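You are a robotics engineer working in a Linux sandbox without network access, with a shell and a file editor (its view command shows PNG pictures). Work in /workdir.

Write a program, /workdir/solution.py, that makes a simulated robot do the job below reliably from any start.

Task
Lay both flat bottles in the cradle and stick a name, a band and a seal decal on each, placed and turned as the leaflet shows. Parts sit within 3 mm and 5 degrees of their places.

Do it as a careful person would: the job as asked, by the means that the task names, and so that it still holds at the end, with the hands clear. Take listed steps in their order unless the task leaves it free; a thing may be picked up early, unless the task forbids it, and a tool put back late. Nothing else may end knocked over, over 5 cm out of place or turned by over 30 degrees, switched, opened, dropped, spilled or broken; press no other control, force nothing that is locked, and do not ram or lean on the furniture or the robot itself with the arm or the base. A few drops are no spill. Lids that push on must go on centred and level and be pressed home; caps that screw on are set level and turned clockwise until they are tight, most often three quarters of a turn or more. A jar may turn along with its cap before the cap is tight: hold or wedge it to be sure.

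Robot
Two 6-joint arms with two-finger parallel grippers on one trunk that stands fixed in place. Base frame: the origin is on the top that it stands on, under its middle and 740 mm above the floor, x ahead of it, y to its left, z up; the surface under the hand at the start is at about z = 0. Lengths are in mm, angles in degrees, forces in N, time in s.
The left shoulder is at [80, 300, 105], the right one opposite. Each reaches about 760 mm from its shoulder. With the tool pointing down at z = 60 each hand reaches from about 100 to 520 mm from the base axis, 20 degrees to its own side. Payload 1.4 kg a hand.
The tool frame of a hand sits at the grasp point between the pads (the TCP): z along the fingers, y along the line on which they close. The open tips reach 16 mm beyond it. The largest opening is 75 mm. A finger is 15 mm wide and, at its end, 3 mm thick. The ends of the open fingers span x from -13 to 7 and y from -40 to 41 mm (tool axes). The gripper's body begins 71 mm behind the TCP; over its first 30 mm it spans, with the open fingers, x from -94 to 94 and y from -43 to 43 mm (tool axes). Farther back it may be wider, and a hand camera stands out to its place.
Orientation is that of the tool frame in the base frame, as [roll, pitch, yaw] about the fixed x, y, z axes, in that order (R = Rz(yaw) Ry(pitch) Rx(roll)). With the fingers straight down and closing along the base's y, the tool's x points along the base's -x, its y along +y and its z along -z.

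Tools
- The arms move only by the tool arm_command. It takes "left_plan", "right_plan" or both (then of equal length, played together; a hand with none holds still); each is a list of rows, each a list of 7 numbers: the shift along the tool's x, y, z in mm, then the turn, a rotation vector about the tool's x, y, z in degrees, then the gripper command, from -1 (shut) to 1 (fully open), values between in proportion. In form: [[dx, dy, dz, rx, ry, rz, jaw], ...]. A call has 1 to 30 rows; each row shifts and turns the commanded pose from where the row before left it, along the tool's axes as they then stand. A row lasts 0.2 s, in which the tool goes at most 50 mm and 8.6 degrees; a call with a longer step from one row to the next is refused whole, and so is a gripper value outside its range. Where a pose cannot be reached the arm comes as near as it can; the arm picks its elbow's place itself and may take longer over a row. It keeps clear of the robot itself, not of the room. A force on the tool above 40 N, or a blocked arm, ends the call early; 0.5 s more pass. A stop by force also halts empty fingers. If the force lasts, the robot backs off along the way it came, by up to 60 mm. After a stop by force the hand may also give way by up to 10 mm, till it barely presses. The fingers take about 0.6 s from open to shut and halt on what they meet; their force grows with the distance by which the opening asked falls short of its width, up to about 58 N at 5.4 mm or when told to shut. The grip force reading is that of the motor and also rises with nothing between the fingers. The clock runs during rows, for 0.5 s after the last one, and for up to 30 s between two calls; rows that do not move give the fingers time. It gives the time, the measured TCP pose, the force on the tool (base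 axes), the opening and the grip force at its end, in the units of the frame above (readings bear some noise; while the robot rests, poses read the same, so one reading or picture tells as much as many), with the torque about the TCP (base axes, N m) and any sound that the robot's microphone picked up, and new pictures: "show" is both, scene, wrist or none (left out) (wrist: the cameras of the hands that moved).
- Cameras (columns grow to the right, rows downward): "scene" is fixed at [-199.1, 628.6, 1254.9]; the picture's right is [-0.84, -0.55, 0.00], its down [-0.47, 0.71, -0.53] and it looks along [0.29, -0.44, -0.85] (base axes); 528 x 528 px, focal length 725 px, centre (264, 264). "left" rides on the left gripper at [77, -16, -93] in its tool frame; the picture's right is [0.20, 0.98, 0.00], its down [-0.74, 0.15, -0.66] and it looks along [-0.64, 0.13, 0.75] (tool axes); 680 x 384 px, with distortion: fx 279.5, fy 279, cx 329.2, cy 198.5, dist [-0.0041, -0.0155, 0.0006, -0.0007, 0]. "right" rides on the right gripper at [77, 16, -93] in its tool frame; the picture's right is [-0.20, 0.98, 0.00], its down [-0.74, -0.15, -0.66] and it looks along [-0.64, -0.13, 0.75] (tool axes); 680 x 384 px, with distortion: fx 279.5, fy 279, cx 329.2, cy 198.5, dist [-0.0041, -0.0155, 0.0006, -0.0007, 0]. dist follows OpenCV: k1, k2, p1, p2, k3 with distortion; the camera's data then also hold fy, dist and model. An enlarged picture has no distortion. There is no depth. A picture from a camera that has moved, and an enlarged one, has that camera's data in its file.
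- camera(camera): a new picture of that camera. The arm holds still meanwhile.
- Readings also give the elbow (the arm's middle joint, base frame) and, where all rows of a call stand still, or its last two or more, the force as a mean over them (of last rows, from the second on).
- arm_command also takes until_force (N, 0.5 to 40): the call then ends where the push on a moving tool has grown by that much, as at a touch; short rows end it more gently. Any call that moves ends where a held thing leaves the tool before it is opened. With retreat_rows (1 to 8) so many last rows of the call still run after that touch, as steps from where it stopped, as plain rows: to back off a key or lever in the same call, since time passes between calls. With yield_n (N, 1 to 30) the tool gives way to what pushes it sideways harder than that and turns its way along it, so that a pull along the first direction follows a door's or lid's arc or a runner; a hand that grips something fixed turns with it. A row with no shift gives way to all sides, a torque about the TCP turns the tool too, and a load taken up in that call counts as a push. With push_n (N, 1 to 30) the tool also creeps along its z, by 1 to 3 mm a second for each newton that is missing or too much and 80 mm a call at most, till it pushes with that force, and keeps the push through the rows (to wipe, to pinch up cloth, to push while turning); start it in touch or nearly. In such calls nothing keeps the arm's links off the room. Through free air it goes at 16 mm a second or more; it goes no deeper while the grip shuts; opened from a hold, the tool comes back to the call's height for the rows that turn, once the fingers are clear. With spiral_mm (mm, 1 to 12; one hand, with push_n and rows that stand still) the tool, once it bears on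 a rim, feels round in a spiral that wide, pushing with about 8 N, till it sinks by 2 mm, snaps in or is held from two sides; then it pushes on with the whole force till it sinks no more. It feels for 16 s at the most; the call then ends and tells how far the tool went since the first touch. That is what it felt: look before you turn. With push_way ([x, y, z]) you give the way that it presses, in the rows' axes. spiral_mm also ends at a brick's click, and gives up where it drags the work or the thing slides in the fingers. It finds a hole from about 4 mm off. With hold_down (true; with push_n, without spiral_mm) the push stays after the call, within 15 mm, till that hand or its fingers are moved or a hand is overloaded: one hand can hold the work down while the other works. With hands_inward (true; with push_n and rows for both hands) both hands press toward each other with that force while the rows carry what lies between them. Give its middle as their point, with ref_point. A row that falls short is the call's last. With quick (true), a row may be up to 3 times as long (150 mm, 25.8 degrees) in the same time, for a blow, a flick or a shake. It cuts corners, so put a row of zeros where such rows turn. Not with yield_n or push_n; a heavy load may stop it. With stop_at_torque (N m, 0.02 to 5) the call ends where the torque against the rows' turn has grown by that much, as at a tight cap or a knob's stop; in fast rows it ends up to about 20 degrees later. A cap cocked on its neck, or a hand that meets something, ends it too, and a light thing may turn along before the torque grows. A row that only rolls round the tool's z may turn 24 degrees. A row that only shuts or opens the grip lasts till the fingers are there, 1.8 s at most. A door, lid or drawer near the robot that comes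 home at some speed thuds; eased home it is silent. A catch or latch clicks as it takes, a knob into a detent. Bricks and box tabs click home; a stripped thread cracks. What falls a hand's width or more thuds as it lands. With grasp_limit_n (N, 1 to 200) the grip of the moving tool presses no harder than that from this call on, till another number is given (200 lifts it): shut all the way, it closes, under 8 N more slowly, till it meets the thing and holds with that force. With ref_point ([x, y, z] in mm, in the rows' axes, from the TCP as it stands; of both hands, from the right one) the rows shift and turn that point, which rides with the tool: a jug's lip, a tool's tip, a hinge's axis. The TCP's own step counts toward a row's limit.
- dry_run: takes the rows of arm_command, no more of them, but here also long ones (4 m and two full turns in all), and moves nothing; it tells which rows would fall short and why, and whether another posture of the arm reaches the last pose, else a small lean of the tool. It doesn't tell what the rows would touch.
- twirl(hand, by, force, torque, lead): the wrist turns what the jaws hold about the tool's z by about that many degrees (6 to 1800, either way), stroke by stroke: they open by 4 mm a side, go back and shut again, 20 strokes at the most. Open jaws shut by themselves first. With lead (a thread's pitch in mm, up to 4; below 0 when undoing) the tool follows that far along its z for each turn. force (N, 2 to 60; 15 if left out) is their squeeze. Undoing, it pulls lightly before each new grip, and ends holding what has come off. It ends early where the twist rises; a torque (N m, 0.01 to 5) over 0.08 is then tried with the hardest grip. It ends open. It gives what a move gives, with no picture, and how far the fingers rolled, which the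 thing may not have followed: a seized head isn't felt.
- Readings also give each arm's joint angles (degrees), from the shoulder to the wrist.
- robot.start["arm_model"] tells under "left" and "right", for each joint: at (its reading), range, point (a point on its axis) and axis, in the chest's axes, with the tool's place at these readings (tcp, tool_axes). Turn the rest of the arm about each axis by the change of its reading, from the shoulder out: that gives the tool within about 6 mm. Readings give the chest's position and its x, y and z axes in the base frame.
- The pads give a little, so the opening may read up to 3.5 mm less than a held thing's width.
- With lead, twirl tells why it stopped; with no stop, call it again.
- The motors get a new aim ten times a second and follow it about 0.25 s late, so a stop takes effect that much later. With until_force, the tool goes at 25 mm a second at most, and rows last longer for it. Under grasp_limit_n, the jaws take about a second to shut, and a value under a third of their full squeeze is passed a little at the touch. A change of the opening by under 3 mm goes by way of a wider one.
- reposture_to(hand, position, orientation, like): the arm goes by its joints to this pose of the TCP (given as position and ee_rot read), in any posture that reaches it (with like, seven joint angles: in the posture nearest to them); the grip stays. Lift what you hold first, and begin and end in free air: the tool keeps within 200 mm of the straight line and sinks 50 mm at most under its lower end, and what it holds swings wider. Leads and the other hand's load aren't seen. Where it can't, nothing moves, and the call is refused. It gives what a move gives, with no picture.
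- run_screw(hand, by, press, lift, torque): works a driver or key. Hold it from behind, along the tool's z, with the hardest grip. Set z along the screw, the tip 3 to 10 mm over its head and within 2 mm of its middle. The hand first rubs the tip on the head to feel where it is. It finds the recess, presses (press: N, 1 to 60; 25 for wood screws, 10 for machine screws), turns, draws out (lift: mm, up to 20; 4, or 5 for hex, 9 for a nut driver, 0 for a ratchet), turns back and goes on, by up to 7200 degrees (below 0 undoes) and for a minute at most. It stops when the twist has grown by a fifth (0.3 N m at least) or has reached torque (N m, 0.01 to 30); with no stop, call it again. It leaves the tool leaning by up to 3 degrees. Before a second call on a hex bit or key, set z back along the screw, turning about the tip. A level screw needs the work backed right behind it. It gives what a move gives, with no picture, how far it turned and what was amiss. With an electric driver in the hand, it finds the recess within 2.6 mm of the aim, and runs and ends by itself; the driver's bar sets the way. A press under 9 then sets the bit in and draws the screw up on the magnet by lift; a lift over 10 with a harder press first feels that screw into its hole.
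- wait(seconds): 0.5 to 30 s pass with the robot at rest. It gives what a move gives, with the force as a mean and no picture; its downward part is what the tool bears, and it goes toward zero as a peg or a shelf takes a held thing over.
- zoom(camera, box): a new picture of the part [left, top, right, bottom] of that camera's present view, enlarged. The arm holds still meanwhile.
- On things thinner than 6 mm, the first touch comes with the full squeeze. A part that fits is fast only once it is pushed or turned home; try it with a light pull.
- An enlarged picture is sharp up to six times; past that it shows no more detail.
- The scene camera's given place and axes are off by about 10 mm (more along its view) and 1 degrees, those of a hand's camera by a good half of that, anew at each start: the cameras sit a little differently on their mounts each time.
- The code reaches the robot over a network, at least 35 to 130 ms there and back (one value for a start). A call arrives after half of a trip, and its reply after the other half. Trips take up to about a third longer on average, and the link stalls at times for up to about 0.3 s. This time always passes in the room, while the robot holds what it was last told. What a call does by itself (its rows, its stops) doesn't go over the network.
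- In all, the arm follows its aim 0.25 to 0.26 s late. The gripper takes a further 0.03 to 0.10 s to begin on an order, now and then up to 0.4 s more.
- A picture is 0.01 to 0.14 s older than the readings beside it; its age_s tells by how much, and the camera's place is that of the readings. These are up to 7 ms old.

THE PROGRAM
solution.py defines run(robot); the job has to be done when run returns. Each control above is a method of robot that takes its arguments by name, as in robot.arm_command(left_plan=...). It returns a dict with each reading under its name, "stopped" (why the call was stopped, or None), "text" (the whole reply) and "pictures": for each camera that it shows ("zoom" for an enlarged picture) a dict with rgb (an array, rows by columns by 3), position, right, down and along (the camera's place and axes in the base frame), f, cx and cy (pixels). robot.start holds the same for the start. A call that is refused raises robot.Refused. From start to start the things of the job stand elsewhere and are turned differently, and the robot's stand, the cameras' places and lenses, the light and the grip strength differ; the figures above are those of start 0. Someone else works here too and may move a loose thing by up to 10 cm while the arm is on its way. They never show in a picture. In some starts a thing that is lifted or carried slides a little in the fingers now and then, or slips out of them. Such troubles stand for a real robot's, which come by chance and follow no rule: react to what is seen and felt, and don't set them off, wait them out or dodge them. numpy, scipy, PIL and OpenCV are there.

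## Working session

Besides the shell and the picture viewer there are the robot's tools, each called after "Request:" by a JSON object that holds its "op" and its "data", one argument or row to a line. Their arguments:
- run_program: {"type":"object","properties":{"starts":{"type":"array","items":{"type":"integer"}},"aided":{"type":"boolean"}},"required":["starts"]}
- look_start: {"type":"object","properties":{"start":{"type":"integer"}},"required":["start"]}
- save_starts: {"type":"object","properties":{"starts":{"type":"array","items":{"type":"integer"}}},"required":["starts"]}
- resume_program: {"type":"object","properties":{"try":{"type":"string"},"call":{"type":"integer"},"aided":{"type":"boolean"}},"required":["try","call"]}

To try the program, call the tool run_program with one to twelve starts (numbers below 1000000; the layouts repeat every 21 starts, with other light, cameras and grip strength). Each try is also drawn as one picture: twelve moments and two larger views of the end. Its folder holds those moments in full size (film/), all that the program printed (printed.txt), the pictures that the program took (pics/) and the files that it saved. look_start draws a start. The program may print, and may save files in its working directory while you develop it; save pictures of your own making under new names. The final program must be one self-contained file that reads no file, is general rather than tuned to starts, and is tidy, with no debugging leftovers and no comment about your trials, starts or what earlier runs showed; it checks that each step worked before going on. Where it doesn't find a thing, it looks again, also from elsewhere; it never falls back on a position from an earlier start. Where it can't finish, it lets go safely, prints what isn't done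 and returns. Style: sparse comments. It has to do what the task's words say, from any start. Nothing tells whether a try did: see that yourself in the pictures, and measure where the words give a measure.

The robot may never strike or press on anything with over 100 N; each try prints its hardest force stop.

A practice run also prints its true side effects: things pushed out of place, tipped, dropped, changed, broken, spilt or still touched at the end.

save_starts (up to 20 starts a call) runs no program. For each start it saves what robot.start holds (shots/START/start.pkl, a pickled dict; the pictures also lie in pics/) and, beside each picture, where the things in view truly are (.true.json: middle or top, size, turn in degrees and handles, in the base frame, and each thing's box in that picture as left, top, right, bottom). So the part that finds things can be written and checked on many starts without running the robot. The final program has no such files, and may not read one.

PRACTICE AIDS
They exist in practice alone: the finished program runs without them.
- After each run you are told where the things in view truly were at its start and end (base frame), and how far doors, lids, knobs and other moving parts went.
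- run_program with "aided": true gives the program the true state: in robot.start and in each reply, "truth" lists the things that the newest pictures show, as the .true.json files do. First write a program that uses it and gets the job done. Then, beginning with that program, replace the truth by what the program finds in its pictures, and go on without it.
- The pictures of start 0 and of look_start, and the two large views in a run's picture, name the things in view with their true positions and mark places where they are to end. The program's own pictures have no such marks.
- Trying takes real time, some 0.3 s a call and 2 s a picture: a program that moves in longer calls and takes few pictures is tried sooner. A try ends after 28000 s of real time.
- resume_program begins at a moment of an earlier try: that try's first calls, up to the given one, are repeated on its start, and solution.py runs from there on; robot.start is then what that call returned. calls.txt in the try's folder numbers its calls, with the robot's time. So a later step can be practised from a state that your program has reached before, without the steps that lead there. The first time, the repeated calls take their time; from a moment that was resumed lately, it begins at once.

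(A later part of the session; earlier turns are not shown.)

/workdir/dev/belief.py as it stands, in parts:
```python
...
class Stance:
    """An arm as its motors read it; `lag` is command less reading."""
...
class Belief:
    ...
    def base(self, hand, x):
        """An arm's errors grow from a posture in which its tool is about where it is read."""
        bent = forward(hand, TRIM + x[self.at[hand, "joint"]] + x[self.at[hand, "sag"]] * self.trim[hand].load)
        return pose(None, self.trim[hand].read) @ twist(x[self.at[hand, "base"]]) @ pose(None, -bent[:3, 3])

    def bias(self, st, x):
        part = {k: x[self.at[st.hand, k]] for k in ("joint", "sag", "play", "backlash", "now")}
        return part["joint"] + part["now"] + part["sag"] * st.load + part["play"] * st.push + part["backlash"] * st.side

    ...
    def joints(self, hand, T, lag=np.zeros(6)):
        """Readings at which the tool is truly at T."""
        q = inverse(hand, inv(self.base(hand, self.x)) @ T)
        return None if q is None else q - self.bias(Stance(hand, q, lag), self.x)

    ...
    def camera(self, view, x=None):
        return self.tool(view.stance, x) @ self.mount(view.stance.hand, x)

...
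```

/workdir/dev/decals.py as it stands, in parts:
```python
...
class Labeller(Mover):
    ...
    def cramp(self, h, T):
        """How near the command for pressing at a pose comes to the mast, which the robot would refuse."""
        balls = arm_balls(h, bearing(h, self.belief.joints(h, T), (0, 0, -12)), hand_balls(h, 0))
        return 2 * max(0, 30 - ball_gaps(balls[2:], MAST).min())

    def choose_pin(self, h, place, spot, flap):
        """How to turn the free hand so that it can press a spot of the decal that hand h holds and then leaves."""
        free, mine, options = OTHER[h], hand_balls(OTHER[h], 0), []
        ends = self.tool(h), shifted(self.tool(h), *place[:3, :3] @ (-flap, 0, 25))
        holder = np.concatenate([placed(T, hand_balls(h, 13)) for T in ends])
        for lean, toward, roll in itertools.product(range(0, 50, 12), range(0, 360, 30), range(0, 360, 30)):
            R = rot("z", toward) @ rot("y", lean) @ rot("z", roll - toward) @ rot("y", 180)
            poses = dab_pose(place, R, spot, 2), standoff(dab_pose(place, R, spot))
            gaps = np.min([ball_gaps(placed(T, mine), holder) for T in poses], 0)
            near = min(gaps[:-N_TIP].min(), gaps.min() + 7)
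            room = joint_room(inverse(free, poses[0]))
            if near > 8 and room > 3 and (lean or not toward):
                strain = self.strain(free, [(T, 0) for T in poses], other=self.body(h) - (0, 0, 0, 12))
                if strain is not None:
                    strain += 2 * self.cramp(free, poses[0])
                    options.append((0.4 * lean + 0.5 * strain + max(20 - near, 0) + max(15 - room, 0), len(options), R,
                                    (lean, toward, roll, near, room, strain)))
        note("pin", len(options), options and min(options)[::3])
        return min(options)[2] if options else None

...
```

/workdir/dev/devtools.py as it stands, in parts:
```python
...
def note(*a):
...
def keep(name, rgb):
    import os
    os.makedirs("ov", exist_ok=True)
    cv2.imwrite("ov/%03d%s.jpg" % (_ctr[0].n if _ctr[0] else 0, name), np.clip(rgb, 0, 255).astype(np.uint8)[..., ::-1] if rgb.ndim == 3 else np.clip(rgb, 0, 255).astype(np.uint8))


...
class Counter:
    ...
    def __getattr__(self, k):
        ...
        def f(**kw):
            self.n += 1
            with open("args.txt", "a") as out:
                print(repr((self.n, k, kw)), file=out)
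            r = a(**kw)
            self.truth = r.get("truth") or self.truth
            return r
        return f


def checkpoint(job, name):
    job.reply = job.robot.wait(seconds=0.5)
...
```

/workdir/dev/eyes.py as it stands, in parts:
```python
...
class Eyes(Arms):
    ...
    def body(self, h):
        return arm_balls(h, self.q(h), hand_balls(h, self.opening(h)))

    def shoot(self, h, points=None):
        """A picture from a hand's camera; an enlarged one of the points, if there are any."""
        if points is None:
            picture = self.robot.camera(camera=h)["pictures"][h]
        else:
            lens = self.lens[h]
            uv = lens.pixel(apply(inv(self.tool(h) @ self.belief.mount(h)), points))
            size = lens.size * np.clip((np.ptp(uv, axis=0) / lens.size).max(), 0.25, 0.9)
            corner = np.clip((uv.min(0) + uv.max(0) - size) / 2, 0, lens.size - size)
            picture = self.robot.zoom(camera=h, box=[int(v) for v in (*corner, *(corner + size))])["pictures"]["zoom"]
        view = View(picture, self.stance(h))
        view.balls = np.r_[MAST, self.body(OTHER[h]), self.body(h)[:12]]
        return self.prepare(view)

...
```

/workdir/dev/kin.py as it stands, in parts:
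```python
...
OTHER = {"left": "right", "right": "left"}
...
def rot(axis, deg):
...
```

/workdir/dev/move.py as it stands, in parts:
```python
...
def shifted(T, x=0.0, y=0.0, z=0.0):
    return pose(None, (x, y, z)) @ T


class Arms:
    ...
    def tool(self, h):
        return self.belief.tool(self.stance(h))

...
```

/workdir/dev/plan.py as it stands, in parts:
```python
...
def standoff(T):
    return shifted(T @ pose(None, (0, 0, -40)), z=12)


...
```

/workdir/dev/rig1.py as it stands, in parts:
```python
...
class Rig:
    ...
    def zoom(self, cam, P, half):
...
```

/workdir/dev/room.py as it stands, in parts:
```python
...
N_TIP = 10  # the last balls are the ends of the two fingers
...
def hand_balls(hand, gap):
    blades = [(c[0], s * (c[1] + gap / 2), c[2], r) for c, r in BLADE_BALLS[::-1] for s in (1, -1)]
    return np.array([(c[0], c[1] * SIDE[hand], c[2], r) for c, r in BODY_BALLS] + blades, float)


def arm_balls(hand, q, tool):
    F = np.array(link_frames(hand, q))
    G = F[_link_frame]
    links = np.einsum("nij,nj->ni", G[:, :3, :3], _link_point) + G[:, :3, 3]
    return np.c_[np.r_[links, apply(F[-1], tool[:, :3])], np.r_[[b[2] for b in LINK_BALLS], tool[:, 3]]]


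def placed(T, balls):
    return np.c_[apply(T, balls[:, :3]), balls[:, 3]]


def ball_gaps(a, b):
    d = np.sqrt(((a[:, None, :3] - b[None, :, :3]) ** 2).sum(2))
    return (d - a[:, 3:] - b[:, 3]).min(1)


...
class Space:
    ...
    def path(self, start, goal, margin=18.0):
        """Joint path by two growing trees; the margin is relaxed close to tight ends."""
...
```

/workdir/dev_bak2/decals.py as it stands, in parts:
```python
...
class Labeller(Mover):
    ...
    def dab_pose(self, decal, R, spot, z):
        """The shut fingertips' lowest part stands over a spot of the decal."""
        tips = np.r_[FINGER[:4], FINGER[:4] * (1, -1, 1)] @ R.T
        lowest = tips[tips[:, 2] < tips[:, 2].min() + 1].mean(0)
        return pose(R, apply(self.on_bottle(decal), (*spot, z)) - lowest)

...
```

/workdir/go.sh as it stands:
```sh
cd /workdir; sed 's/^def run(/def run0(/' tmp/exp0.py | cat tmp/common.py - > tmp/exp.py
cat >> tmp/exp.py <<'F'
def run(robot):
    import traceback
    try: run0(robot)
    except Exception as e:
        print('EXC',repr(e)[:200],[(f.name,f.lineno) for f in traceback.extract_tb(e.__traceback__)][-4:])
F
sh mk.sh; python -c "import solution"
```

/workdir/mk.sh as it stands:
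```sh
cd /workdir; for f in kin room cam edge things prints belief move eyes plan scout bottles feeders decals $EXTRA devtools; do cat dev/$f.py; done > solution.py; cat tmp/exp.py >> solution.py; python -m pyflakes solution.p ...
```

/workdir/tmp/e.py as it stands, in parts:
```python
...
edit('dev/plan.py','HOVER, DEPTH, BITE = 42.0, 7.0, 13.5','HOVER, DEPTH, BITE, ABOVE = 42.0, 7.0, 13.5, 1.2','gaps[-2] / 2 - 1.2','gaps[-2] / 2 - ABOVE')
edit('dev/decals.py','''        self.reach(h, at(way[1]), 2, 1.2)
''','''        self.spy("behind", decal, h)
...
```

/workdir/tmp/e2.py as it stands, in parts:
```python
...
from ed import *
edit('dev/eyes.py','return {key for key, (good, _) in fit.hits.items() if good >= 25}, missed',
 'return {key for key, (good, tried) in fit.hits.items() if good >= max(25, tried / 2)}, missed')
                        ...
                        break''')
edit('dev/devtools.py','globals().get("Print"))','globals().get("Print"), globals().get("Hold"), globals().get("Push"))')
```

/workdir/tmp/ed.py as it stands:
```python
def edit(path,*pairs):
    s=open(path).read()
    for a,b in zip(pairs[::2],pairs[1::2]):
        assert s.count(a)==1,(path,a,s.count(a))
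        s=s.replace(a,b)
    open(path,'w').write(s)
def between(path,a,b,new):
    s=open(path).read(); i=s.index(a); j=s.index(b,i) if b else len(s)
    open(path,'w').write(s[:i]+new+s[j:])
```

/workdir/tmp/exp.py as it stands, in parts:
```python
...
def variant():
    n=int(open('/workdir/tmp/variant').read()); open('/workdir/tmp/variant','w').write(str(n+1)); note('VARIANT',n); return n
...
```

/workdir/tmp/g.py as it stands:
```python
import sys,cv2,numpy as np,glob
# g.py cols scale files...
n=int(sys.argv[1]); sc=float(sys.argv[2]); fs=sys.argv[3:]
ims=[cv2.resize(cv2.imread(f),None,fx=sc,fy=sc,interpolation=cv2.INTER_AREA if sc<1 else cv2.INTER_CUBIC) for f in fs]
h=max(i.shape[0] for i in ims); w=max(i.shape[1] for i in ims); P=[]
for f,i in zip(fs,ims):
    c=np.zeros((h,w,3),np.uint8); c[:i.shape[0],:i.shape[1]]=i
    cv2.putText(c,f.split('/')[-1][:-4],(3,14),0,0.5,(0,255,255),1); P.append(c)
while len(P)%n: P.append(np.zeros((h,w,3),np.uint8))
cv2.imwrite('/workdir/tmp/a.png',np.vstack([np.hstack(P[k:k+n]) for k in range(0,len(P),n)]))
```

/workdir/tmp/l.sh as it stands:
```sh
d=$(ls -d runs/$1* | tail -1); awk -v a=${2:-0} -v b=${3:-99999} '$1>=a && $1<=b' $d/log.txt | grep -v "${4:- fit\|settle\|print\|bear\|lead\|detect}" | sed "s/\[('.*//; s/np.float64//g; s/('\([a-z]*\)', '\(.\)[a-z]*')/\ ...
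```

View /workdir/tmp/a.png

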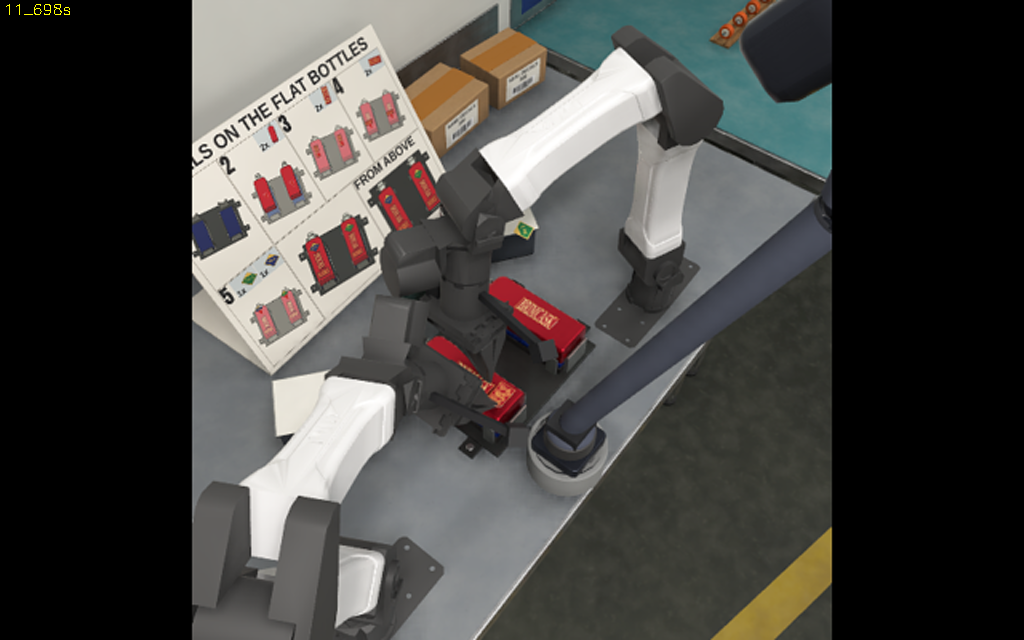

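```bash
cd /workdir; python - <<'E'
import sys; sys.path.insert(0,'tmp')
from ed import *
edit('dev/eyes.py','''    def shoot(self, h, points=None):''','''    def true_body(self, h, q, gap):
        B = self.belief
        return placed(B.base(h, B.x), arm_balls(h, q + B.bias(Stance(h, q), B.x), hand_balls(h, gap)))

    def shoot(self, h, points=None):''')
between('dev/decals.py','''        free, mine, options = OTHER[h]''','''        note("pin", len''','''        free, options = OTHER[h], []
        ends = self.tool(h), shifted(self.tool(h), *place[:3, :3] @ (-flap, 0, 25))
        qs = [q for q in (self.belief.joints(h, T) for T in ends) if q is not None]
        holder = np.concatenate([self.true_body(h, q, 13) for q in qs])
        for lean, toward, roll in itertools.product(range(0, 50, 12), range(0, 360, 30), range(0, 360, 30)):
            R = rot("z", toward) @ rot("y", lean) @ rot("z", roll - toward) @ rot("y", 180)
            poses = dab_pose(place, R, spot, 2), standoff(dab_pose(place, R, spot))
            qs = [self.belief.joints(free, T) for T in poses]
            room = min(map(joint_room, qs))
            if room < 3 or toward and not lean:
                continue
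            gaps = np.min([ball_gaps(self.true_body(free, q, 0), holder) for q in qs], 0)
            near = min(gaps[:-N_TIP].min(), gaps.min() + 7)
            strain = self.strain(free, [(T, 0) for T in poses], other=self.body(h) - (0, 0, 0, 12)) if near > 8 else None
            if strain is not None:
                strain += 2 * self.cramp(free, poses[0])
                options.append((0.4 * lean + 0.5 * strain + max(20 - near, 0) + max(15 - room, 0), len(options), R,
                                (lean, toward, roll, near, room, strain)))
''')
edit('dev/devtools.py','''            self.truth = r.get("truth") or self.truth
''','''            self.truth = r.get("truth") or self.truth
            for line in r.get("text", "").split("\\n"):
                if k in ("arm_command", "reposture_to") and line.strip() and not re.match(r"t:|left_|right_|chest |(left|right) joints allow", line):
                    note("TEXT", line[:200])
''')
E
cat tmp/ed.py; grep -n "note(\"pin\"" -B6 -A3 dev/decals.py; sh tmp/l.sh 124_start36 505 605 ' fit\|print\|lead\|try' | cut -c1-150; ls runs/124_start36/ov | awk -F'[a-z.]' '$1>=505 && $1<=602' | tr '\n' ' '
```

```text
def edit(path,*pairs):
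    s=open(path).read()
    for a,b in zip(pairs[::2],pairs[1::2]):
        assert s.count(a)==1,(path,a,s.count(a))
        s=s.replace(a,b)
    open(path,'w').write(s)
def between(path,a,b,new):
    s=open(path).read(); i=s.index(a); j=s.index(b,i) if b else len(s)
    open(path,'w').write(s[:i]+new+s[j:])
200-            near = min(gaps[:-N_TIP].min(), gaps.min() + 7)
201-            strain = self.strain(free, [(T, 0) for T in poses], other=self.body(h) - (0, 0, 0, 12)) if near > 8 else None
202-            if strain is not None:
203-                strain += 2 * self.cramp(free, poses[0])
204-                options.append((0.4 * lean + 0.5 * strain + max(20 - near, 0) + max(15 - room, 0), len(options), R,
205-                                (lean, toward, roll, near, room, strain)))
206:        note("pin", len(options), options and min(options)[::3])
207-        return min(options)[2] if options else None
208-
209-    def let_go(self, decal, pinch, place, height):
506 CHECKPOINT bandright 506 t 856.2
508 seat error left [ 0.05 -0.38 0. 0.04]
511 measure r seal-l 0.96 [ 0.08 -0.02 0.11] 1.0 true None 
511 seal-l 42.72038489986296 Pinch(hand='right', flip=1, skew=0, pick=45, lay=90)
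516 settle 0 [ 0.3 -0.6 -0.8 0.2 -0. 0. ]
518 settle 0 [ 1. 0.6 0. -0.2 0.1 0.1]
523 settle 3 [ 0.4 0.3 0.4 -0.1 0.1 0.1]
530 settle 6 [ 0.1 -1. 0.3 0.1 -0.1 0.1]
532 stand [-1.57 7.3 ] 6.272006385327131
534 measure r seal-l 0.14 [0. 0. 0.] 0.0 true None 
536 lookout 132.3483566104298
541 settle 3 [-1.3 0.6 -0.9 -0.2 0.1 -0.1]
544 settle 1 [-0.2 0.1 -0.1 -0.2 0. 0.2]
547 settle 1 [-0.2 -0.6 0.3 -0. -0.1 -0.3]
549 bear [-1.1, -0.8, 4.2] [ 2.3 -1.1 -6.8 -0.7 -0.3 -0.1]
551 measure r seal-l 0.13 [0. 0. 0.] 0.0 true None 
551 lookout 104.4828518796456
554 loose 46 315 2.1 252 12.8
555 measure l seal-l 0.34 [-11.69 7.02 5.74] 0.4 true None 
556 measure r seal-l 0.17 [0. 0. 0.] 0.0 true None 
556 lookout 146.3283127591428
558 loose 11 365 0.7 122 14.9
558 loose 14 312 0.9 93 11.8
558 loose 14 257 0.9 78 10.4
558 loose 6 87 0.2 39 11.1
559 measure l seal-l 0.25 [0. 0. 0.] 0.0 true None 
560 measure r seal-l 0.19 [0. 0. 0.] 0.0 true None 
560 lookout 156.00567638087014
562 loose 168 317 1.6 233 1.0
562 TROUBLE seal-l the decal can't be seen on the bottle
570 lookout 170.68393086026845
572 settle 0 [ 0.7 -1. 0.3 -0. 0.2 -0.1]
577 settle 3 [ 0.4 -0.3 0.8 -0.2 0.2 0.4]
584 settle 5 [ 0.2 -0.4 -0.5 0. -0.2 -0.2]
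586 bear [1.5, 1.4, 6.5] [ 1.5 -0.8 -7. -0.8 -0.3 0.1]
588 measure r seal-l 0.13 [0. 0. 0.] 0.0 true None 
588 lookout 139.99974250389423
591 measure l seal-l 0.34 [ -1.49 10.93 -20.7 ] -0.1 true None 
592 measure r seal-l 0.17 [0. 0. 0.] 0.0 true None 
592 lookout 90.61331569814328
595 loose 16 342 0.9 309 15.8
596 measure l seal-l 0.34 [-11.36 18.47 -5.66] -0.2 true None 
597 measure r seal-l 0.19 [0. 0. 0.] 0.0 true None 
597 lookout 160.38977736855378
602 TROUBLE seal-l the decal can't be seen on the bottle
508.jpg 510.jpg 511match.jpg 515.jpg 517.jpg 519.jpg 537.jpg 542.jpg 546.jpg 551.jpg 554.jpg 555.jpg 555match.jpg 556.jpg 558.jpg 559.jpg 560.jpg 562.jpg 571.jpg 573.jpg 579.jpg 588.jpg 590.jpg 591.jpg 591match.jpg 592.jpg 595.jpg 596.jpg 596match.jpg 597.jpg 602.jpg 
```

```bash
cd /workdir; d=runs/124_start36/ov; python tmp/g.py 3 0.7 $d/519.jpg $d/537.jpg $d/546.jpg $d/551.jpg $d/555.jpg $d/591.jpg; grep "^53[0-4] \|^551 measure" runs/124_start36/log.txt | cut -c1-300
```

```text
530     try [ 0.1 -1.   0.3  0.1 -0.1  0.1]
530   settle 6 [ 0.1 -1.   0.3  0.1 -0.1  0.1]
532 stand [-1.57  7.3 ] 6.272006385327131
534 measure r ('seal', 'left') 0.14 [0. 0. 0.] 0.0 true None [('blue seal ', [627.0, 398.0, 0.0], -143.0, 180), ('green seal', [265.0, -258.0, 75.0], -35.0, 0)]
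551 measure r ('seal', 'left') 0.13 [0. 0. 0.] 0.0 true None [('blue seal ', [627.0, 398.0, 0.0], -143.0, 180), ('green seal', [265.0, -258.0, 75.0], -35.0, 0)]
```

View /workdir/tmp/a.png

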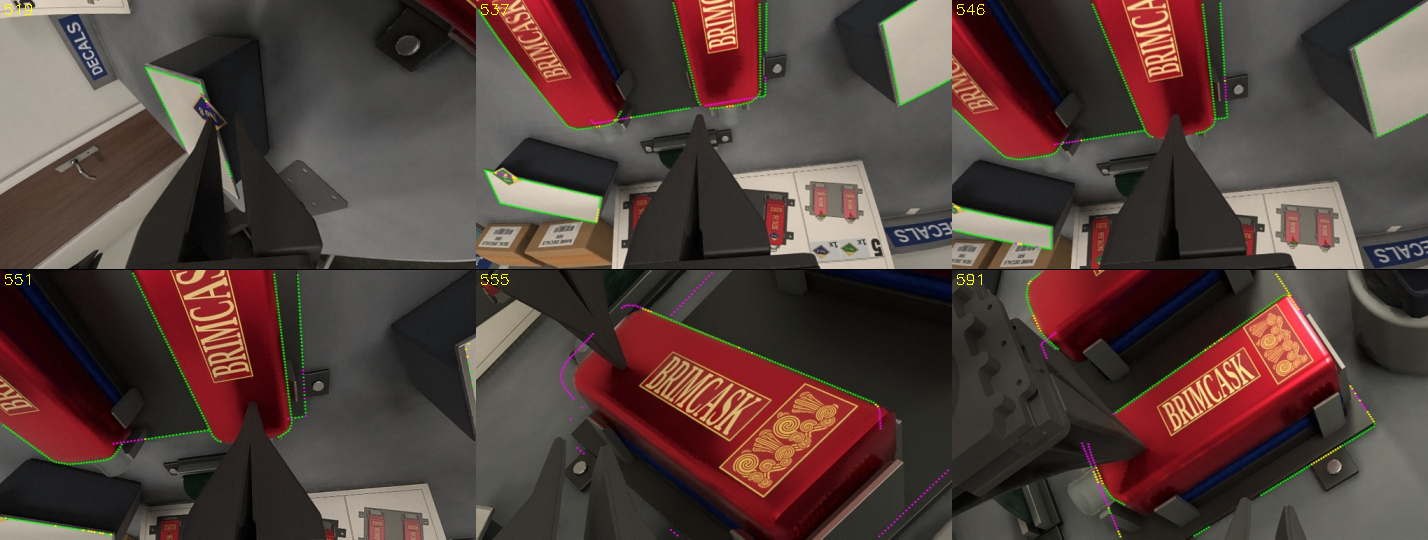

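```bash
cd /workdir; cat > tmp/exp0.py <<'E'
def run(robot):
    R=Counter(robot,519)
    for line in open('/workdir/runs/124_start36/args.txt'):
        n,k,kw=eval(line)
        if 520<=n<=533:
            r=getattr(robot,k)(**kw)
            z=robot.zoom(camera='right',box=[240,110,420,212]); keep('z%d'%n,z['pictures']['zoom']['rgb'])
            print(n,k,len(kw.get('right_plan',[])),np.sum(kw.get('right_plan',[[0]]),0).round(1)[:6],r['right_finger_gap'],r['right_ft_force'],r['stopped'],[(t['centre'],t['yaw'],t['tilt']) for t in z['truth'] if 'blue' in t['name']])
E
sh go.sh; sh tmp/l.sh 124_start36 512 533 ' fit\|print\|lead' | cut -c1-150
```

```text
516 try [ 0.3 -0.6 -0.8 0.2 -0. 0. ]
516 settle 0 [ 0.3 -0.6 -0.8 0.2 -0. 0. ]
518 try [ 1. 0.6 0. -0.2 0.1 0.1]
518 settle 0 [ 1. 0.6 0. -0.2 0.1 0.1]
520 try [ 1.3 0.4 0.8 -0.2 0. 0.1]
521 try [ 1.5 -0.1 0.3 0.1 0. -0.2]
522 try [-1.8 -1.1 0.6 0.3 0.1 0.1]
523 try [ 0.4 0.3 0.4 -0.1 0.1 0.1]
523 settle 3 [ 0.4 0.3 0.4 -0.1 0.1 0.1]
524 try [-0.2 -1.6 0.1 0.3 -0.1 0. ]
525 try [-0. -1.8 0.2 0.2 -0.1 0. ]
526 try [-0.1 -1.6 0.2 0.2 -0.1 0. ]
527 try [-0. -1.5 0.2 0.2 -0.1 0. ]
528 try [ 0.2 -1.2 0.4 0.1 -0. 0. ]
529 try [ 0.1 -1.3 0.3 0.1 -0.1 0.1]
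530 try [ 0.1 -1. 0.3 0.1 -0.1 0.1]
530 settle 6 [ 0.1 -1. 0.3 0.1 -0.1 0.1]
532 stand [-1.57 7.3 ] 6.272006385327131
```

Request:
{"op": "resume_program", "data": {
  "try": "124_start36",
  "call": 519,
  "aided": true
}}

```text
start 36: the program ran to its end; ended at 893 s after 28 calls; force stops 0; side effects: dc seal is still touched; picture: runs/126_start36/film.png
truly, at the start (base frame, mm): flat red bottle middle [211.0, 353.0, 17.0], turned -115.0 degrees; band decal middle [122.0, 204.0, 75.0], turned 30.0 degrees; name decal middle [147.0, 171.0, 75.0], turned -60.0 degrees; blue seal decal middle [164.0, 129.0, 75.0], turned 30.0 degrees; flat red bottle middle [288.0, -381.0, 17.0], turned -120.0 degrees; band decal middle [292.0, -177.0, 75.0], turned -5.0 degrees; name decal middle [294.0, -218.0, 75.0], turned -95.0 degrees; green seal decal middle [284.0, -262.0, 75.0], turned -5.0 degrees; decal feeder middle [326.0, -224.0, 38.0], turned -95.0 degrees; name decal carton middle [560.0, -390.0, 35.0], turned -87.0 degrees; decal feeder middle [177.0, 184.0, 38.0], turned -60.0 degrees; decal squeegee middle [315.0, -60.0, 30.0], turned -90.0 degrees; leaflet middle [496.0, -4.0, 133.0], turned -91.0 degrees; seal decal carton middle [550.0, -565.0, 35.0], turned -95.0 degrees
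truly, at the end (base frame, mm): flat red bottle middle [168.0, 8.0, 43.0], turned -90.0 degrees; blue seal decal middle [167.0, 127.0, 107.0], turned 29.0 degrees; flat red bottle middle [167.0, -128.0, 43.0], turned -90.0 degrees; name decal middle [146.0, -127.0, 60.0], turned -91.0 degrees; green seal decal middle [265.0, -258.0, 75.0], turned -35.0 degrees; decal feeder middle [177.0, 184.0, 38.0], turned -60.0 degrees; decal squeegee middle [315.0, -60.0, 30.0], turned -90.0 degrees; leaflet middle [496.0, -4.0, 133.0], turned -91.0 degrees; decal feeder middle [321.0, -247.0, 38.0], turned -125.0 degrees
520 arm_command 4 [-2.9 -9.9 -0.8  0.6 -0.8  0.9] 14.0 [-0.2, -0.8, -1.0] None [([164.0, 129.0, 75.0], 30.0, 0)]
521 arm_command 2 [ 4.2  5.7  1.3 -0.4  0.9 -1.4] 14.0 [0.3, 0.0, 0.9] None [([164.0, 129.0, 75.0], 30.0, 0)]
522 arm_command 2 [ 3.1 -1.1 -2.   0.3  1.   0.7] 14.0 [0.4, -0.3, 0.3] None [([164.0, 129.0, 75.0], 30.0, 0)]
523 arm_command 2 [-3.4 -2.2  0.6  0.5 -0.8  0.1] 14.0 [0.7, -1.0, -0.5] None [([164.0, 129.0, 75.0], 30.0, 0)]
524 arm_command 5 [  0.3 -11.7  -8.8  -0.4  -1.2   0.7] 14.0 [-1.0, -1.5, -1.1] None [([164.0, 129.0, 76.0], 30.0, 0)]
525 arm_command 2 [-0.8 -1.6  1.6  1.1  0.4  0.4] 14.0 [-0.5, -1.8, -0.2] None [([164.0, 129.0, 77.0], 30.0, 0)]
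526 arm_command 2 [-0.4 -0.3 -0.3  0.2  0.   0.1] 14.0 [0.4, -2.5, 0.0] None [([164.0, 129.0, 77.0], 30.0, 0)]
527 arm_command 2 [-0.1 -0.7  0.   0.2  0.   0.1] 14.0 [0.4, -2.0, -0.1] None [([164.0, 129.0, 77.0], 30.0, 0)]
528 arm_command 2 [ 0.  -0.6  0.   0.2  0.   0.1] 14.0 [-0.4, 0.3, -0.1] None [([164.0, 129.0, 77.0], 30.0, 0)]
529 arm_command 2 [-0.7  1.   1.4 -0.6 -0.5  0.2] 14.0 [0.3, -0.6, -0.9] None [([164.0, 129.0, 77.0], 30.0, 0)]
530 arm_command 2 [-0.7 -0.3 -1.   0.4  0.   0. ] 14.0 [0.4, -1.2, -0.2] None [([164.0, 129.0, 77.0], 30.0, 0)]
531 arm_command 1 [0. 0. 0. 0. 0. 0.] 0.0 [0.1, -0.7, 0.9] None [([167.0, 130.0, 81.0], 29.0, 11)]
532 arm_command 1 [0. 0. 0. 0. 0. 0.] 0.0 [-0.5, -0.7, -0.2] None [([167.0, 130.0, 81.0], 29.0, 11)]
533 arm_command 15 [  7.  -25.1 -26.9  -1.5  -0.1  -0.9] 0.0 [0.1, 0.9, -1.4] None [([167.0, 127.0, 107.0], 29.0, 46)]
```

```bash
cd /workdir; cat > tmp/exp0.py <<'E'
def run(robot):
    R=Counter(robot,519)
    print(robot.start['text'].split('right_position')[-1][:200].replace('\n',' '), robot.start.get('stopped'))
    z=robot.zoom(camera='right',box=[240,110,420,212]); keep('z',z['pictures']['zoom']['rgb'])
    z=robot.camera(camera='scene')
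    print([(t['centre'],t['yaw'],t['tilt']) for t in z['truth'] if 'blue' in t['name']])
E
sh go.sh; python tmp/g.py 4 0.5 runs/126_start36/ov/519z52[0349].jpg runs/126_start36/ov/519z53*.jpg; cp tmp/a.png tmp/b.png
```

```text
(no output)
```

Request:
{"op": "resume_program", "data": {
  "try": "124_start36",
  "call": 531,
  "aided": true
}}

```text
start 36: the program ran to its end; ended at 888 s after 2 calls; force stops 0; side effects: none; picture: runs/127_start36/film.png
truly, at the start (base frame, mm): flat red bottle middle [211.0, 353.0, 17.0], turned -115.0 degrees; band decal middle [122.0, 204.0, 75.0], turned 30.0 degrees; name decal middle [147.0, 171.0, 75.0], turned -60.0 degrees; blue seal decal middle [164.0, 129.0, 75.0], turned 30.0 degrees; flat red bottle middle [288.0, -381.0, 17.0], turned -120.0 degrees; band decal middle [292.0, -177.0, 75.0], turned -5.0 degrees; name decal middle [294.0, -218.0, 75.0], turned -95.0 degrees; green seal decal middle [284.0, -262.0, 75.0], turned -5.0 degrees; decal feeder middle [326.0, -224.0, 38.0], turned -95.0 degrees; name decal carton middle [560.0, -390.0, 35.0], turned -87.0 degrees; decal feeder middle [177.0, 184.0, 38.0], turned -60.0 degrees; decal squeegee middle [315.0, -60.0, 30.0], turned -90.0 degrees; leaflet middle [496.0, -4.0, 133.0], turned -91.0 degrees; seal decal carton middle [550.0, -565.0, 35.0], turned -95.0 degrees
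truly, at the end (base frame, mm): flat red bottle middle [168.0, 8.0, 43.0], turned -90.0 degrees; blue seal decal middle [499.0, 322.0, 44.0], turned 30.0 degrees; flat red bottle middle [167.0, -128.0, 43.0], turned -90.0 degrees; name decal middle [146.0, -127.0, 60.0], turned -91.0 degrees; green seal decal middle [265.0, -258.0, 75.0], turned -35.0 degrees; decal feeder middle [177.0, 184.0, 38.0], turned -60.0 degrees; decal squeegee middle [315.0, -60.0, 30.0], turned -90.0 degrees; leaflet middle [496.0, -4.0, 133.0], turned -91.0 degrees; decal feeder middle [321.0, -247.0, 38.0], turned -125.0 degrees
: [165.8, 110.9, 95.9] right_ee_rot: [-136.5, -4.5, -57.8] right_ft_force: [-0.4, 0.6, 0.3] right_mean force: [-0.64, -0.66, 0.11] right_moment: [-0.03, 0.02, 0.01] right_finger_gap: 0.0 right_gripper None
[([490.0, 317.0, 43.0], 30.0, 70)]
```

View /workdir/tmp/b.png

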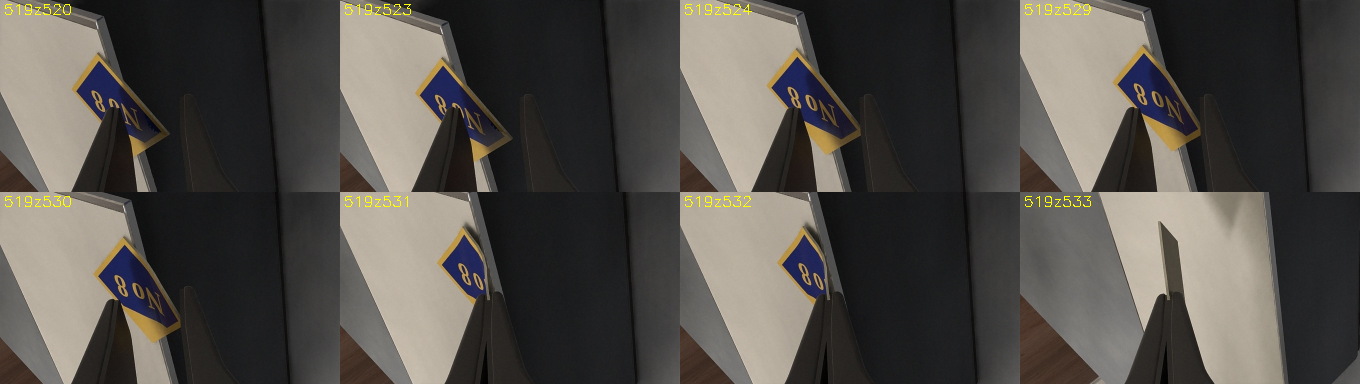

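```bash
cd /workdir; ls -t tmp | head -40 | tr '\n' ' '; echo; for r in $(ls runs | sed 's/_.*//' | sort -u | tail -32); do n=$(cat runs/${r}_*/log.txt 2>/dev/null | grep -c " stand "); [ $n -gt 5 ] && echo "$r picks $n: $(cat runs/${r}_*/log.txt | grep TROUBLE | sed 's/^[0-9]* TROUBLE//; s/([^)]*)//' | sort | uniq -c | sort -rn | head -6 | tr -s ' \n' ' ')"; done; cat tmp/pick*.py 2>/dev/null | head -60
```

```text
b.png a.png exp.py exp0.py q21.py steep.py variant q20.py q19.py q18.py obs17.pkl q17.py q16.py q15.py q14.py q13.py picks.py e.py rp.txt rp.py sv.py q12.py errs.npy q11.py o1.txt o2.txt q8.py q10.py q9.py q7.py p1.py q6.py q5.py q4.py whole.py q3.py q2.py q1.py fr3.py fr2.py 
101 picks 58:  24 no hand can reach the bottle 8 no hand can get at the feeder 6 the right bottle can't be found 6 the feeder doesn't slide 4 the right arm was stopped on its way 2 the bottle isn't where it was 
108 picks 73:  16 the bottle isn't where it was 14 the feeder doesn't slide 8 the decal can't be seen on the bottle 3 the feeder can't be made out 3 the left bottle can't be made out 2 the right arm was stopped on its way 
115 picks 40: 
124 picks 61:  9 the right bottle can't be made out 8 the decal can't be seen on the bottle 4 the bottle isn't where it was 2 the right arm was stopped on its way 1 the right bottle can't be made out 1 there is no free way for the left arm 
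class Picker(Labeller):
    def spy(self,tag,decal,h):
        if tag not in ('behind','under','ready','shut','peeled'): return
        P=self.on_feeder(decal); F=fold_frame(P,decal[0]); v=self.close_up(h,P,decal[0],12)
        t=min(truth(self,decal[0]) or [(0,(0,0,0),0,0)],key=lambda x:np.linalg.norm(np.array(x[1])-P[:3,3]))
        if tag=='behind': self.c0=np.array(t[1],float)
        f=self.prints[decal].find(v,inv(self.belief.camera(v))@P,held=tag!='behind',reach=9) if tag!='peeled' else (0,np.zeros(3),0)
        keep(tag,v.rgb)
        self.rec.append((tag,*(P[:3,:3].T@(t[1]-self.c0)).round(1),t[3],*apply(inv(F)@self.tool(h),TIP).round(1),round(f[0],2),*f[1].round(1),round(f[2],1)))
def run(robot):
    global DEPTH,ABOVE
    J=Picker(Counter(robot)); J.survey(); rng=np.random.default_rng(int(robot.start['pictures']['left']['rgb'].sum()))
    for side in SIDE: J.learn(side)
    for decal in itertools.product(DECALS,SIDE):
        DEPTH,ABOVE,want=rng.choice(DEPTHS),rng.choice(ABOVES),int(rng.choice(PITCHES)); kind=decal[0]; opts=[]
        try:
            J.find_on_feeder(decal); place=J.on_feeder(decal)
            for h,flip,skew in itertools.product(SIDE,(0,1),(0,15,-15)):
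                p=Pinch(h,flip,skew,want,want); gap=pinch_depth(kind,want,skew)[0]; way=scoop_path(kind,want,skew)[1]
                tips=[(t,gap) for t in (way[0]+22*ray(want),way[0],way[-1])]+[(way[-1]+(10,45),0)]
                s=J.strain(h,[(pinch_pose(fold_frame(place,kind),p,want,*t,g),g) for t,g in tips],decal)
                if s is not None: opts.append((s+0.35*abs(skew)+3*(h!=decal[1]),p))
            if not opts or min(opts)[0]>25: continue
            p=min(opts)[1]; J.rec=[]
            try: stand=J.peel(decal,p)
            finally: print(repr((kind,tuple(p[:4]),float(DEPTH),float(ABOVE),J.rec)).replace('np.float64',''),file=open('picks.txt','a'))
            del J.slots[decal]; J.give_up(decal,p,stand,place)
        except Trouble as t: print(decal,t); J.holding.clear(); J.free_hands()
DEPTHS,ABOVES,PITCHES=(7,9),(1.2,3.5),(40,50)
```

```bash
cd /workdir; ls runs/*/picks.txt | sed 's/_.*//' | uniq -c; python - <<'E'
import glob,numpy as np,collections
R=collections.defaultdict(list)
for f in glob.glob('runs/*/picks.txt'):
    for l in open(f):
        try: kind,p,D,A,rec=eval(l)
        except Exception as e: continue
        d={}
        for r in rec: d[r[0]]=r
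        if 'shut' in d: R[kind,p[3],D,A].append((d['ready'][1],d['shut'][1],d['shut'][3],d['shut'][4]))
for k in sorted(R): print(k,' '.join('%.0f/%.0f/%.0f/%d'%v for v in R[k]))
E
grep -h "TROUBLE" runs/108_*/log.txt | grep "can't be seen" | head -2; grep -l "can't be seen" runs/108_*/log.txt
```

```text
     11 runs/115
('band', 40, 7.0, 1.2) 0/1/5/1 1/5/5/5
('band', 40, 7.0, 3.5) 1/4/7/15 1/3/6/6 1/4/7/13
('band', 40, 9.0, 1.2) 0/2/6/4 1/4/5/1 0/3/6/4
('band', 40, 9.0, 3.5) 1/4/7/12
('band', 50, 7.0, 1.2) 1/3/6/2 1/4/7/5
('band', 50, 9.0, 1.2) 13/13/0/2
('band', 50, 9.0, 3.5) 4/6/7/9
('name', 40, 7.0, 1.2) 1/2/7/1 0/4/7/2
('name', 40, 7.0, 3.5) 4/8/8/8
('name', 40, 9.0, 1.2) 1/2/7/2 1/3/7/4
('name', 40, 9.0, 3.5) 2/5/8/8
('name', 50, 7.0, 1.2) 1/4/8/2 1/4/9/1
('name', 50, 7.0, 3.5) 3/4/9/3 5/8/9/5
('name', 50, 9.0, 1.2) 7/11/8/2
('name', 50, 9.0, 3.5) 3/4/9/4 3/4/8/0
('seal', 40, 7.0, 1.2) 0/1/4/11
('seal', 40, 7.0, 3.5) 0/2/5/5 1/4/5/7
('seal', 40, 9.0, 3.5) 0/2/7/17 1/6/5/0
('seal', 50, 7.0, 1.2) 0/1/6/2 0/4/5/1
('seal', 50, 7.0, 3.5) 2/6/8/19 1/5/6/9 1/4/6/5 1/3/8/20 0/4/9/39
('seal', 50, 9.0, 3.5) 5/7/7/7 4/5/7/14
364 TROUBLE ('name', 'left') the decal can't be seen on the bottle
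402 TROUBLE ('name', 'left') the decal can't be seen on the bottle
runs/108_start95/log.txt
```

```bash
cd /workdir; grep "^(53[12]," runs/124_start36/args.txt; echo 0 > tmp/variant; cat > tmp/exp0.py <<'E'
def run(robot):
    import time
    R=Counter(robot,519); v=variant(); time.sleep(0.03+0.047*v)
    r=robot.arm_command(right_plan=[[0,0,0,0,0,0,-1.0]],grasp_limit_n=6)
    z=robot.camera(camera='scene')
    print(v,r['t']-robot.start['t'],[(t['centre'],t['yaw'],t['tilt']) for t in z['truth'] if 'blue' in t['name']])
E
sh go.sh
```

```text
(531, 'arm_command', {'right_plan': [[0.0, 0.0, 0.0, 0.0, 0.0, 0.0, -1.0]], 'grasp_limit_n': 6})
(532, 'arm_command', {'right_plan': [[0.0, 0.0, 0.0, 0.0, 0.0, 0.0, -1.0]], 'grasp_limit_n': 200})
```

Request:
{"op": "resume_program", "data": {
  "try": "124_start36",
  "call": 530,
  "aided": true
}}

```text
start 36: the program ran to its end; ended at 888 s after 2 calls; force stops 0; side effects: dc seal is still touched; picture: runs/128_start36/film.png
truly, at the start (base frame, mm): flat red bottle middle [211.0, 353.0, 17.0], turned -115.0 degrees; band decal middle [122.0, 204.0, 75.0], turned 30.0 degrees; name decal middle [147.0, 171.0, 75.0], turned -60.0 degrees; blue seal decal middle [164.0, 129.0, 75.0], turned 30.0 degrees; flat red bottle middle [288.0, -381.0, 17.0], turned -120.0 degrees; band decal middle [292.0, -177.0, 75.0], turned -5.0 degrees; name decal middle [294.0, -218.0, 75.0], turned -95.0 degrees; green seal decal middle [284.0, -262.0, 75.0], turned -5.0 degrees; decal feeder middle [326.0, -224.0, 38.0], turned -95.0 degrees; name decal carton middle [560.0, -390.0, 35.0], turned -87.0 degrees; decal feeder middle [177.0, 184.0, 38.0], turned -60.0 degrees; decal squeegee middle [315.0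, -60.0, 30.0], turned -90.0 degrees; leaflet middle [496.0, -4.0, 133.0], turned -91.0 degrees; seal decal carton middle [550.0, -565.0, 35.0], turned -95.0 degrees
truly, at the end (base frame, mm): flat red bottle middle [168.0, 8.0, 43.0], turned -90.0 degrees; blue seal decal middle [167.0, 133.0, 80.0], turned 29.0 degrees; flat red bottle middle [167.0, -128.0, 43.0], turned -90.0 degrees; band decal middle [101.0, -126.0, 60.0], turned -91.0 degrees; name decal middle [146.0, -127.0, 60.0], turned -91.0 degrees; green seal decal middle [265.0, -258.0, 75.0], turned -35.0 degrees; decal feeder middle [177.0, 184.0, 38.0], turned -60.0 degrees; decal squeegee middle [315.0, -60.0, 30.0], turned -90.0 degrees; leaflet middle [496.0, -4.0, 133.0], turned -91.0 degrees; decal feeder middle [321.0, -247.0, 38.0], turned -125.0 degrees
0 1.3999999999999773 [([167.0, 133.0, 80.0], 29.0, 2)]
```

Request:
{"op": "resume_program", "data": {
  "try": "124_start36",
  "call": 530,
  "aided": true
}}

```text
start 36: the program ran to its end; ended at 888 s after 2 calls; force stops 0; side effects: dc seal is still touched; picture: runs/129_start36/film.png
truly, at the start (base frame, mm): flat red bottle middle [211.0, 353.0, 17.0], turned -115.0 degrees; band decal middle [122.0, 204.0, 75.0], turned 30.0 degrees; name decal middle [147.0, 171.0, 75.0], turned -60.0 degrees; blue seal decal middle [164.0, 129.0, 75.0], turned 30.0 degrees; flat red bottle middle [288.0, -381.0, 17.0], turned -120.0 degrees; band decal middle [292.0, -177.0, 75.0], turned -5.0 degrees; name decal middle [294.0, -218.0, 75.0], turned -95.0 degrees; green seal decal middle [284.0, -262.0, 75.0], turned -5.0 degrees; decal feeder middle [326.0, -224.0, 38.0], turned -95.0 degrees;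 name decal carton middle [560.0, -390.0, 35.0], turned -87.0 degrees; decal feeder middle [177.0, 184.0, 38.0], turned -60.0 degrees; decal squeegee middle [315.0, -60.0, 30.0], turned -90.0 degrees; leaflet middle [496.0, -4.0, 133.0], turned -91.0 degrees; seal decal carton middle [550.0, -565.0, 35.0], turned -95.0 degrees
truly, at the end (base frame, mm): flat red bottle middle [168.0, 8.0, 43.0], turned -90.0 degrees; blue seal decal middle [167.0, 133.0, 80.0], turned 29.0 degrees; flat red bottle middle [167.0, -128.0, 43.0], turned -90.0 degrees; band decal middle [101.0, -126.0, 60.0], turned -91.0 degrees; name decal middle [146.0, -127.0, 60.0], turned -91.0 degrees; green seal decal middle [265.0, -258.0, 75.0], turned -35.0 degrees; decal feeder middle [177.0, 184.0, 38.0], turned -60.0 degrees; decal squeegee middle [315.0, -60.0, 30.0], turned -90.0 degrees; leaflet middle [496.0, -4.0, 133.0], turned -91.0 degrees; decal feeder middle [321.0, -247.0, 38.0], turned -125.0 degrees
1 1.5 [([167.0, 133.0, 80.0], 29.0, 2)]
```

Request:
{"op": "resume_program", "data": {
  "try": "124_start36",
  "call": 530,
  "aided": true
}}

```text
start 36: the program ran to its end; ended at 888 s after 2 calls; force stops 0; side effects: dc seal is still touched; picture: runs/130_start36/film.png
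truly, at the start (base frame, mm): flat red bottle middle [211.0, 353.0, 17.0], turned -115.0 degrees; band decal middle [122.0, 204.0, 75.0], turned 30.0 degrees; name decal middle [147.0, 171.0, 75.0], turned -60.0 degrees; blue seal decal middle [164.0, 129.0, 75.0], turned 30.0 degrees; flat red bottle middle [288.0, -381.0, 17.0], turned -120.0 degrees; band decal middle [292.0, -177.0, 75.0], turned -5.0 degrees; name decal middle [294.0, -218.0, 75.0], turned -95.0 degrees; green seal decal middle [284.0, -262.0, 75.0], turned -5.0 degrees; decal feeder middle [326.0, -224.0, 38.0], turned -95.0 degrees; name decal carton middle [560.0, -390.0, 35.0], turned -87.0 degrees; decal feeder middle [177.0, 184.0, 38.0], turned -60.0 degrees; decal squeegee middle [315.0, -60.0, 30.0], turned -90.0 degrees; leaflet middle [496.0, -4.0, 133.0], turned -91.0 degrees; seal decal carton middle [550.0, -565.0, 35.0], turned -95.0 degrees
truly, at the end (base frame, mm): flat red bottle middle [168.0, 8.0, 43.0], turned -90.0 degrees; blue seal decal middle [169.0, 134.0, 80.0], turned 29.0 degrees; flat red bottle middle [167.0, -128.0, 43.0], turned -90.0 degrees; name decal middle [146.0, -127.0, 60.0], turned -91.0 degrees; green seal decal middle [265.0, -258.0, 75.0], turned -35.0 degrees; decal feeder middle [177.0, 184.0, 38.0], turned -60.0 degrees; decal squeegee middle [315.0, -60.0, 30.0], turned -90.0 degrees; leaflet middle [496.0, -4.0, 133.0], turned -91.0 degrees; decal feeder middle [321.0, -247.0, 38.0], turned -125.0 degrees
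2 1.6999999999999318 [([169.0, 134.0, 80.0], 29.0, 6)]
```

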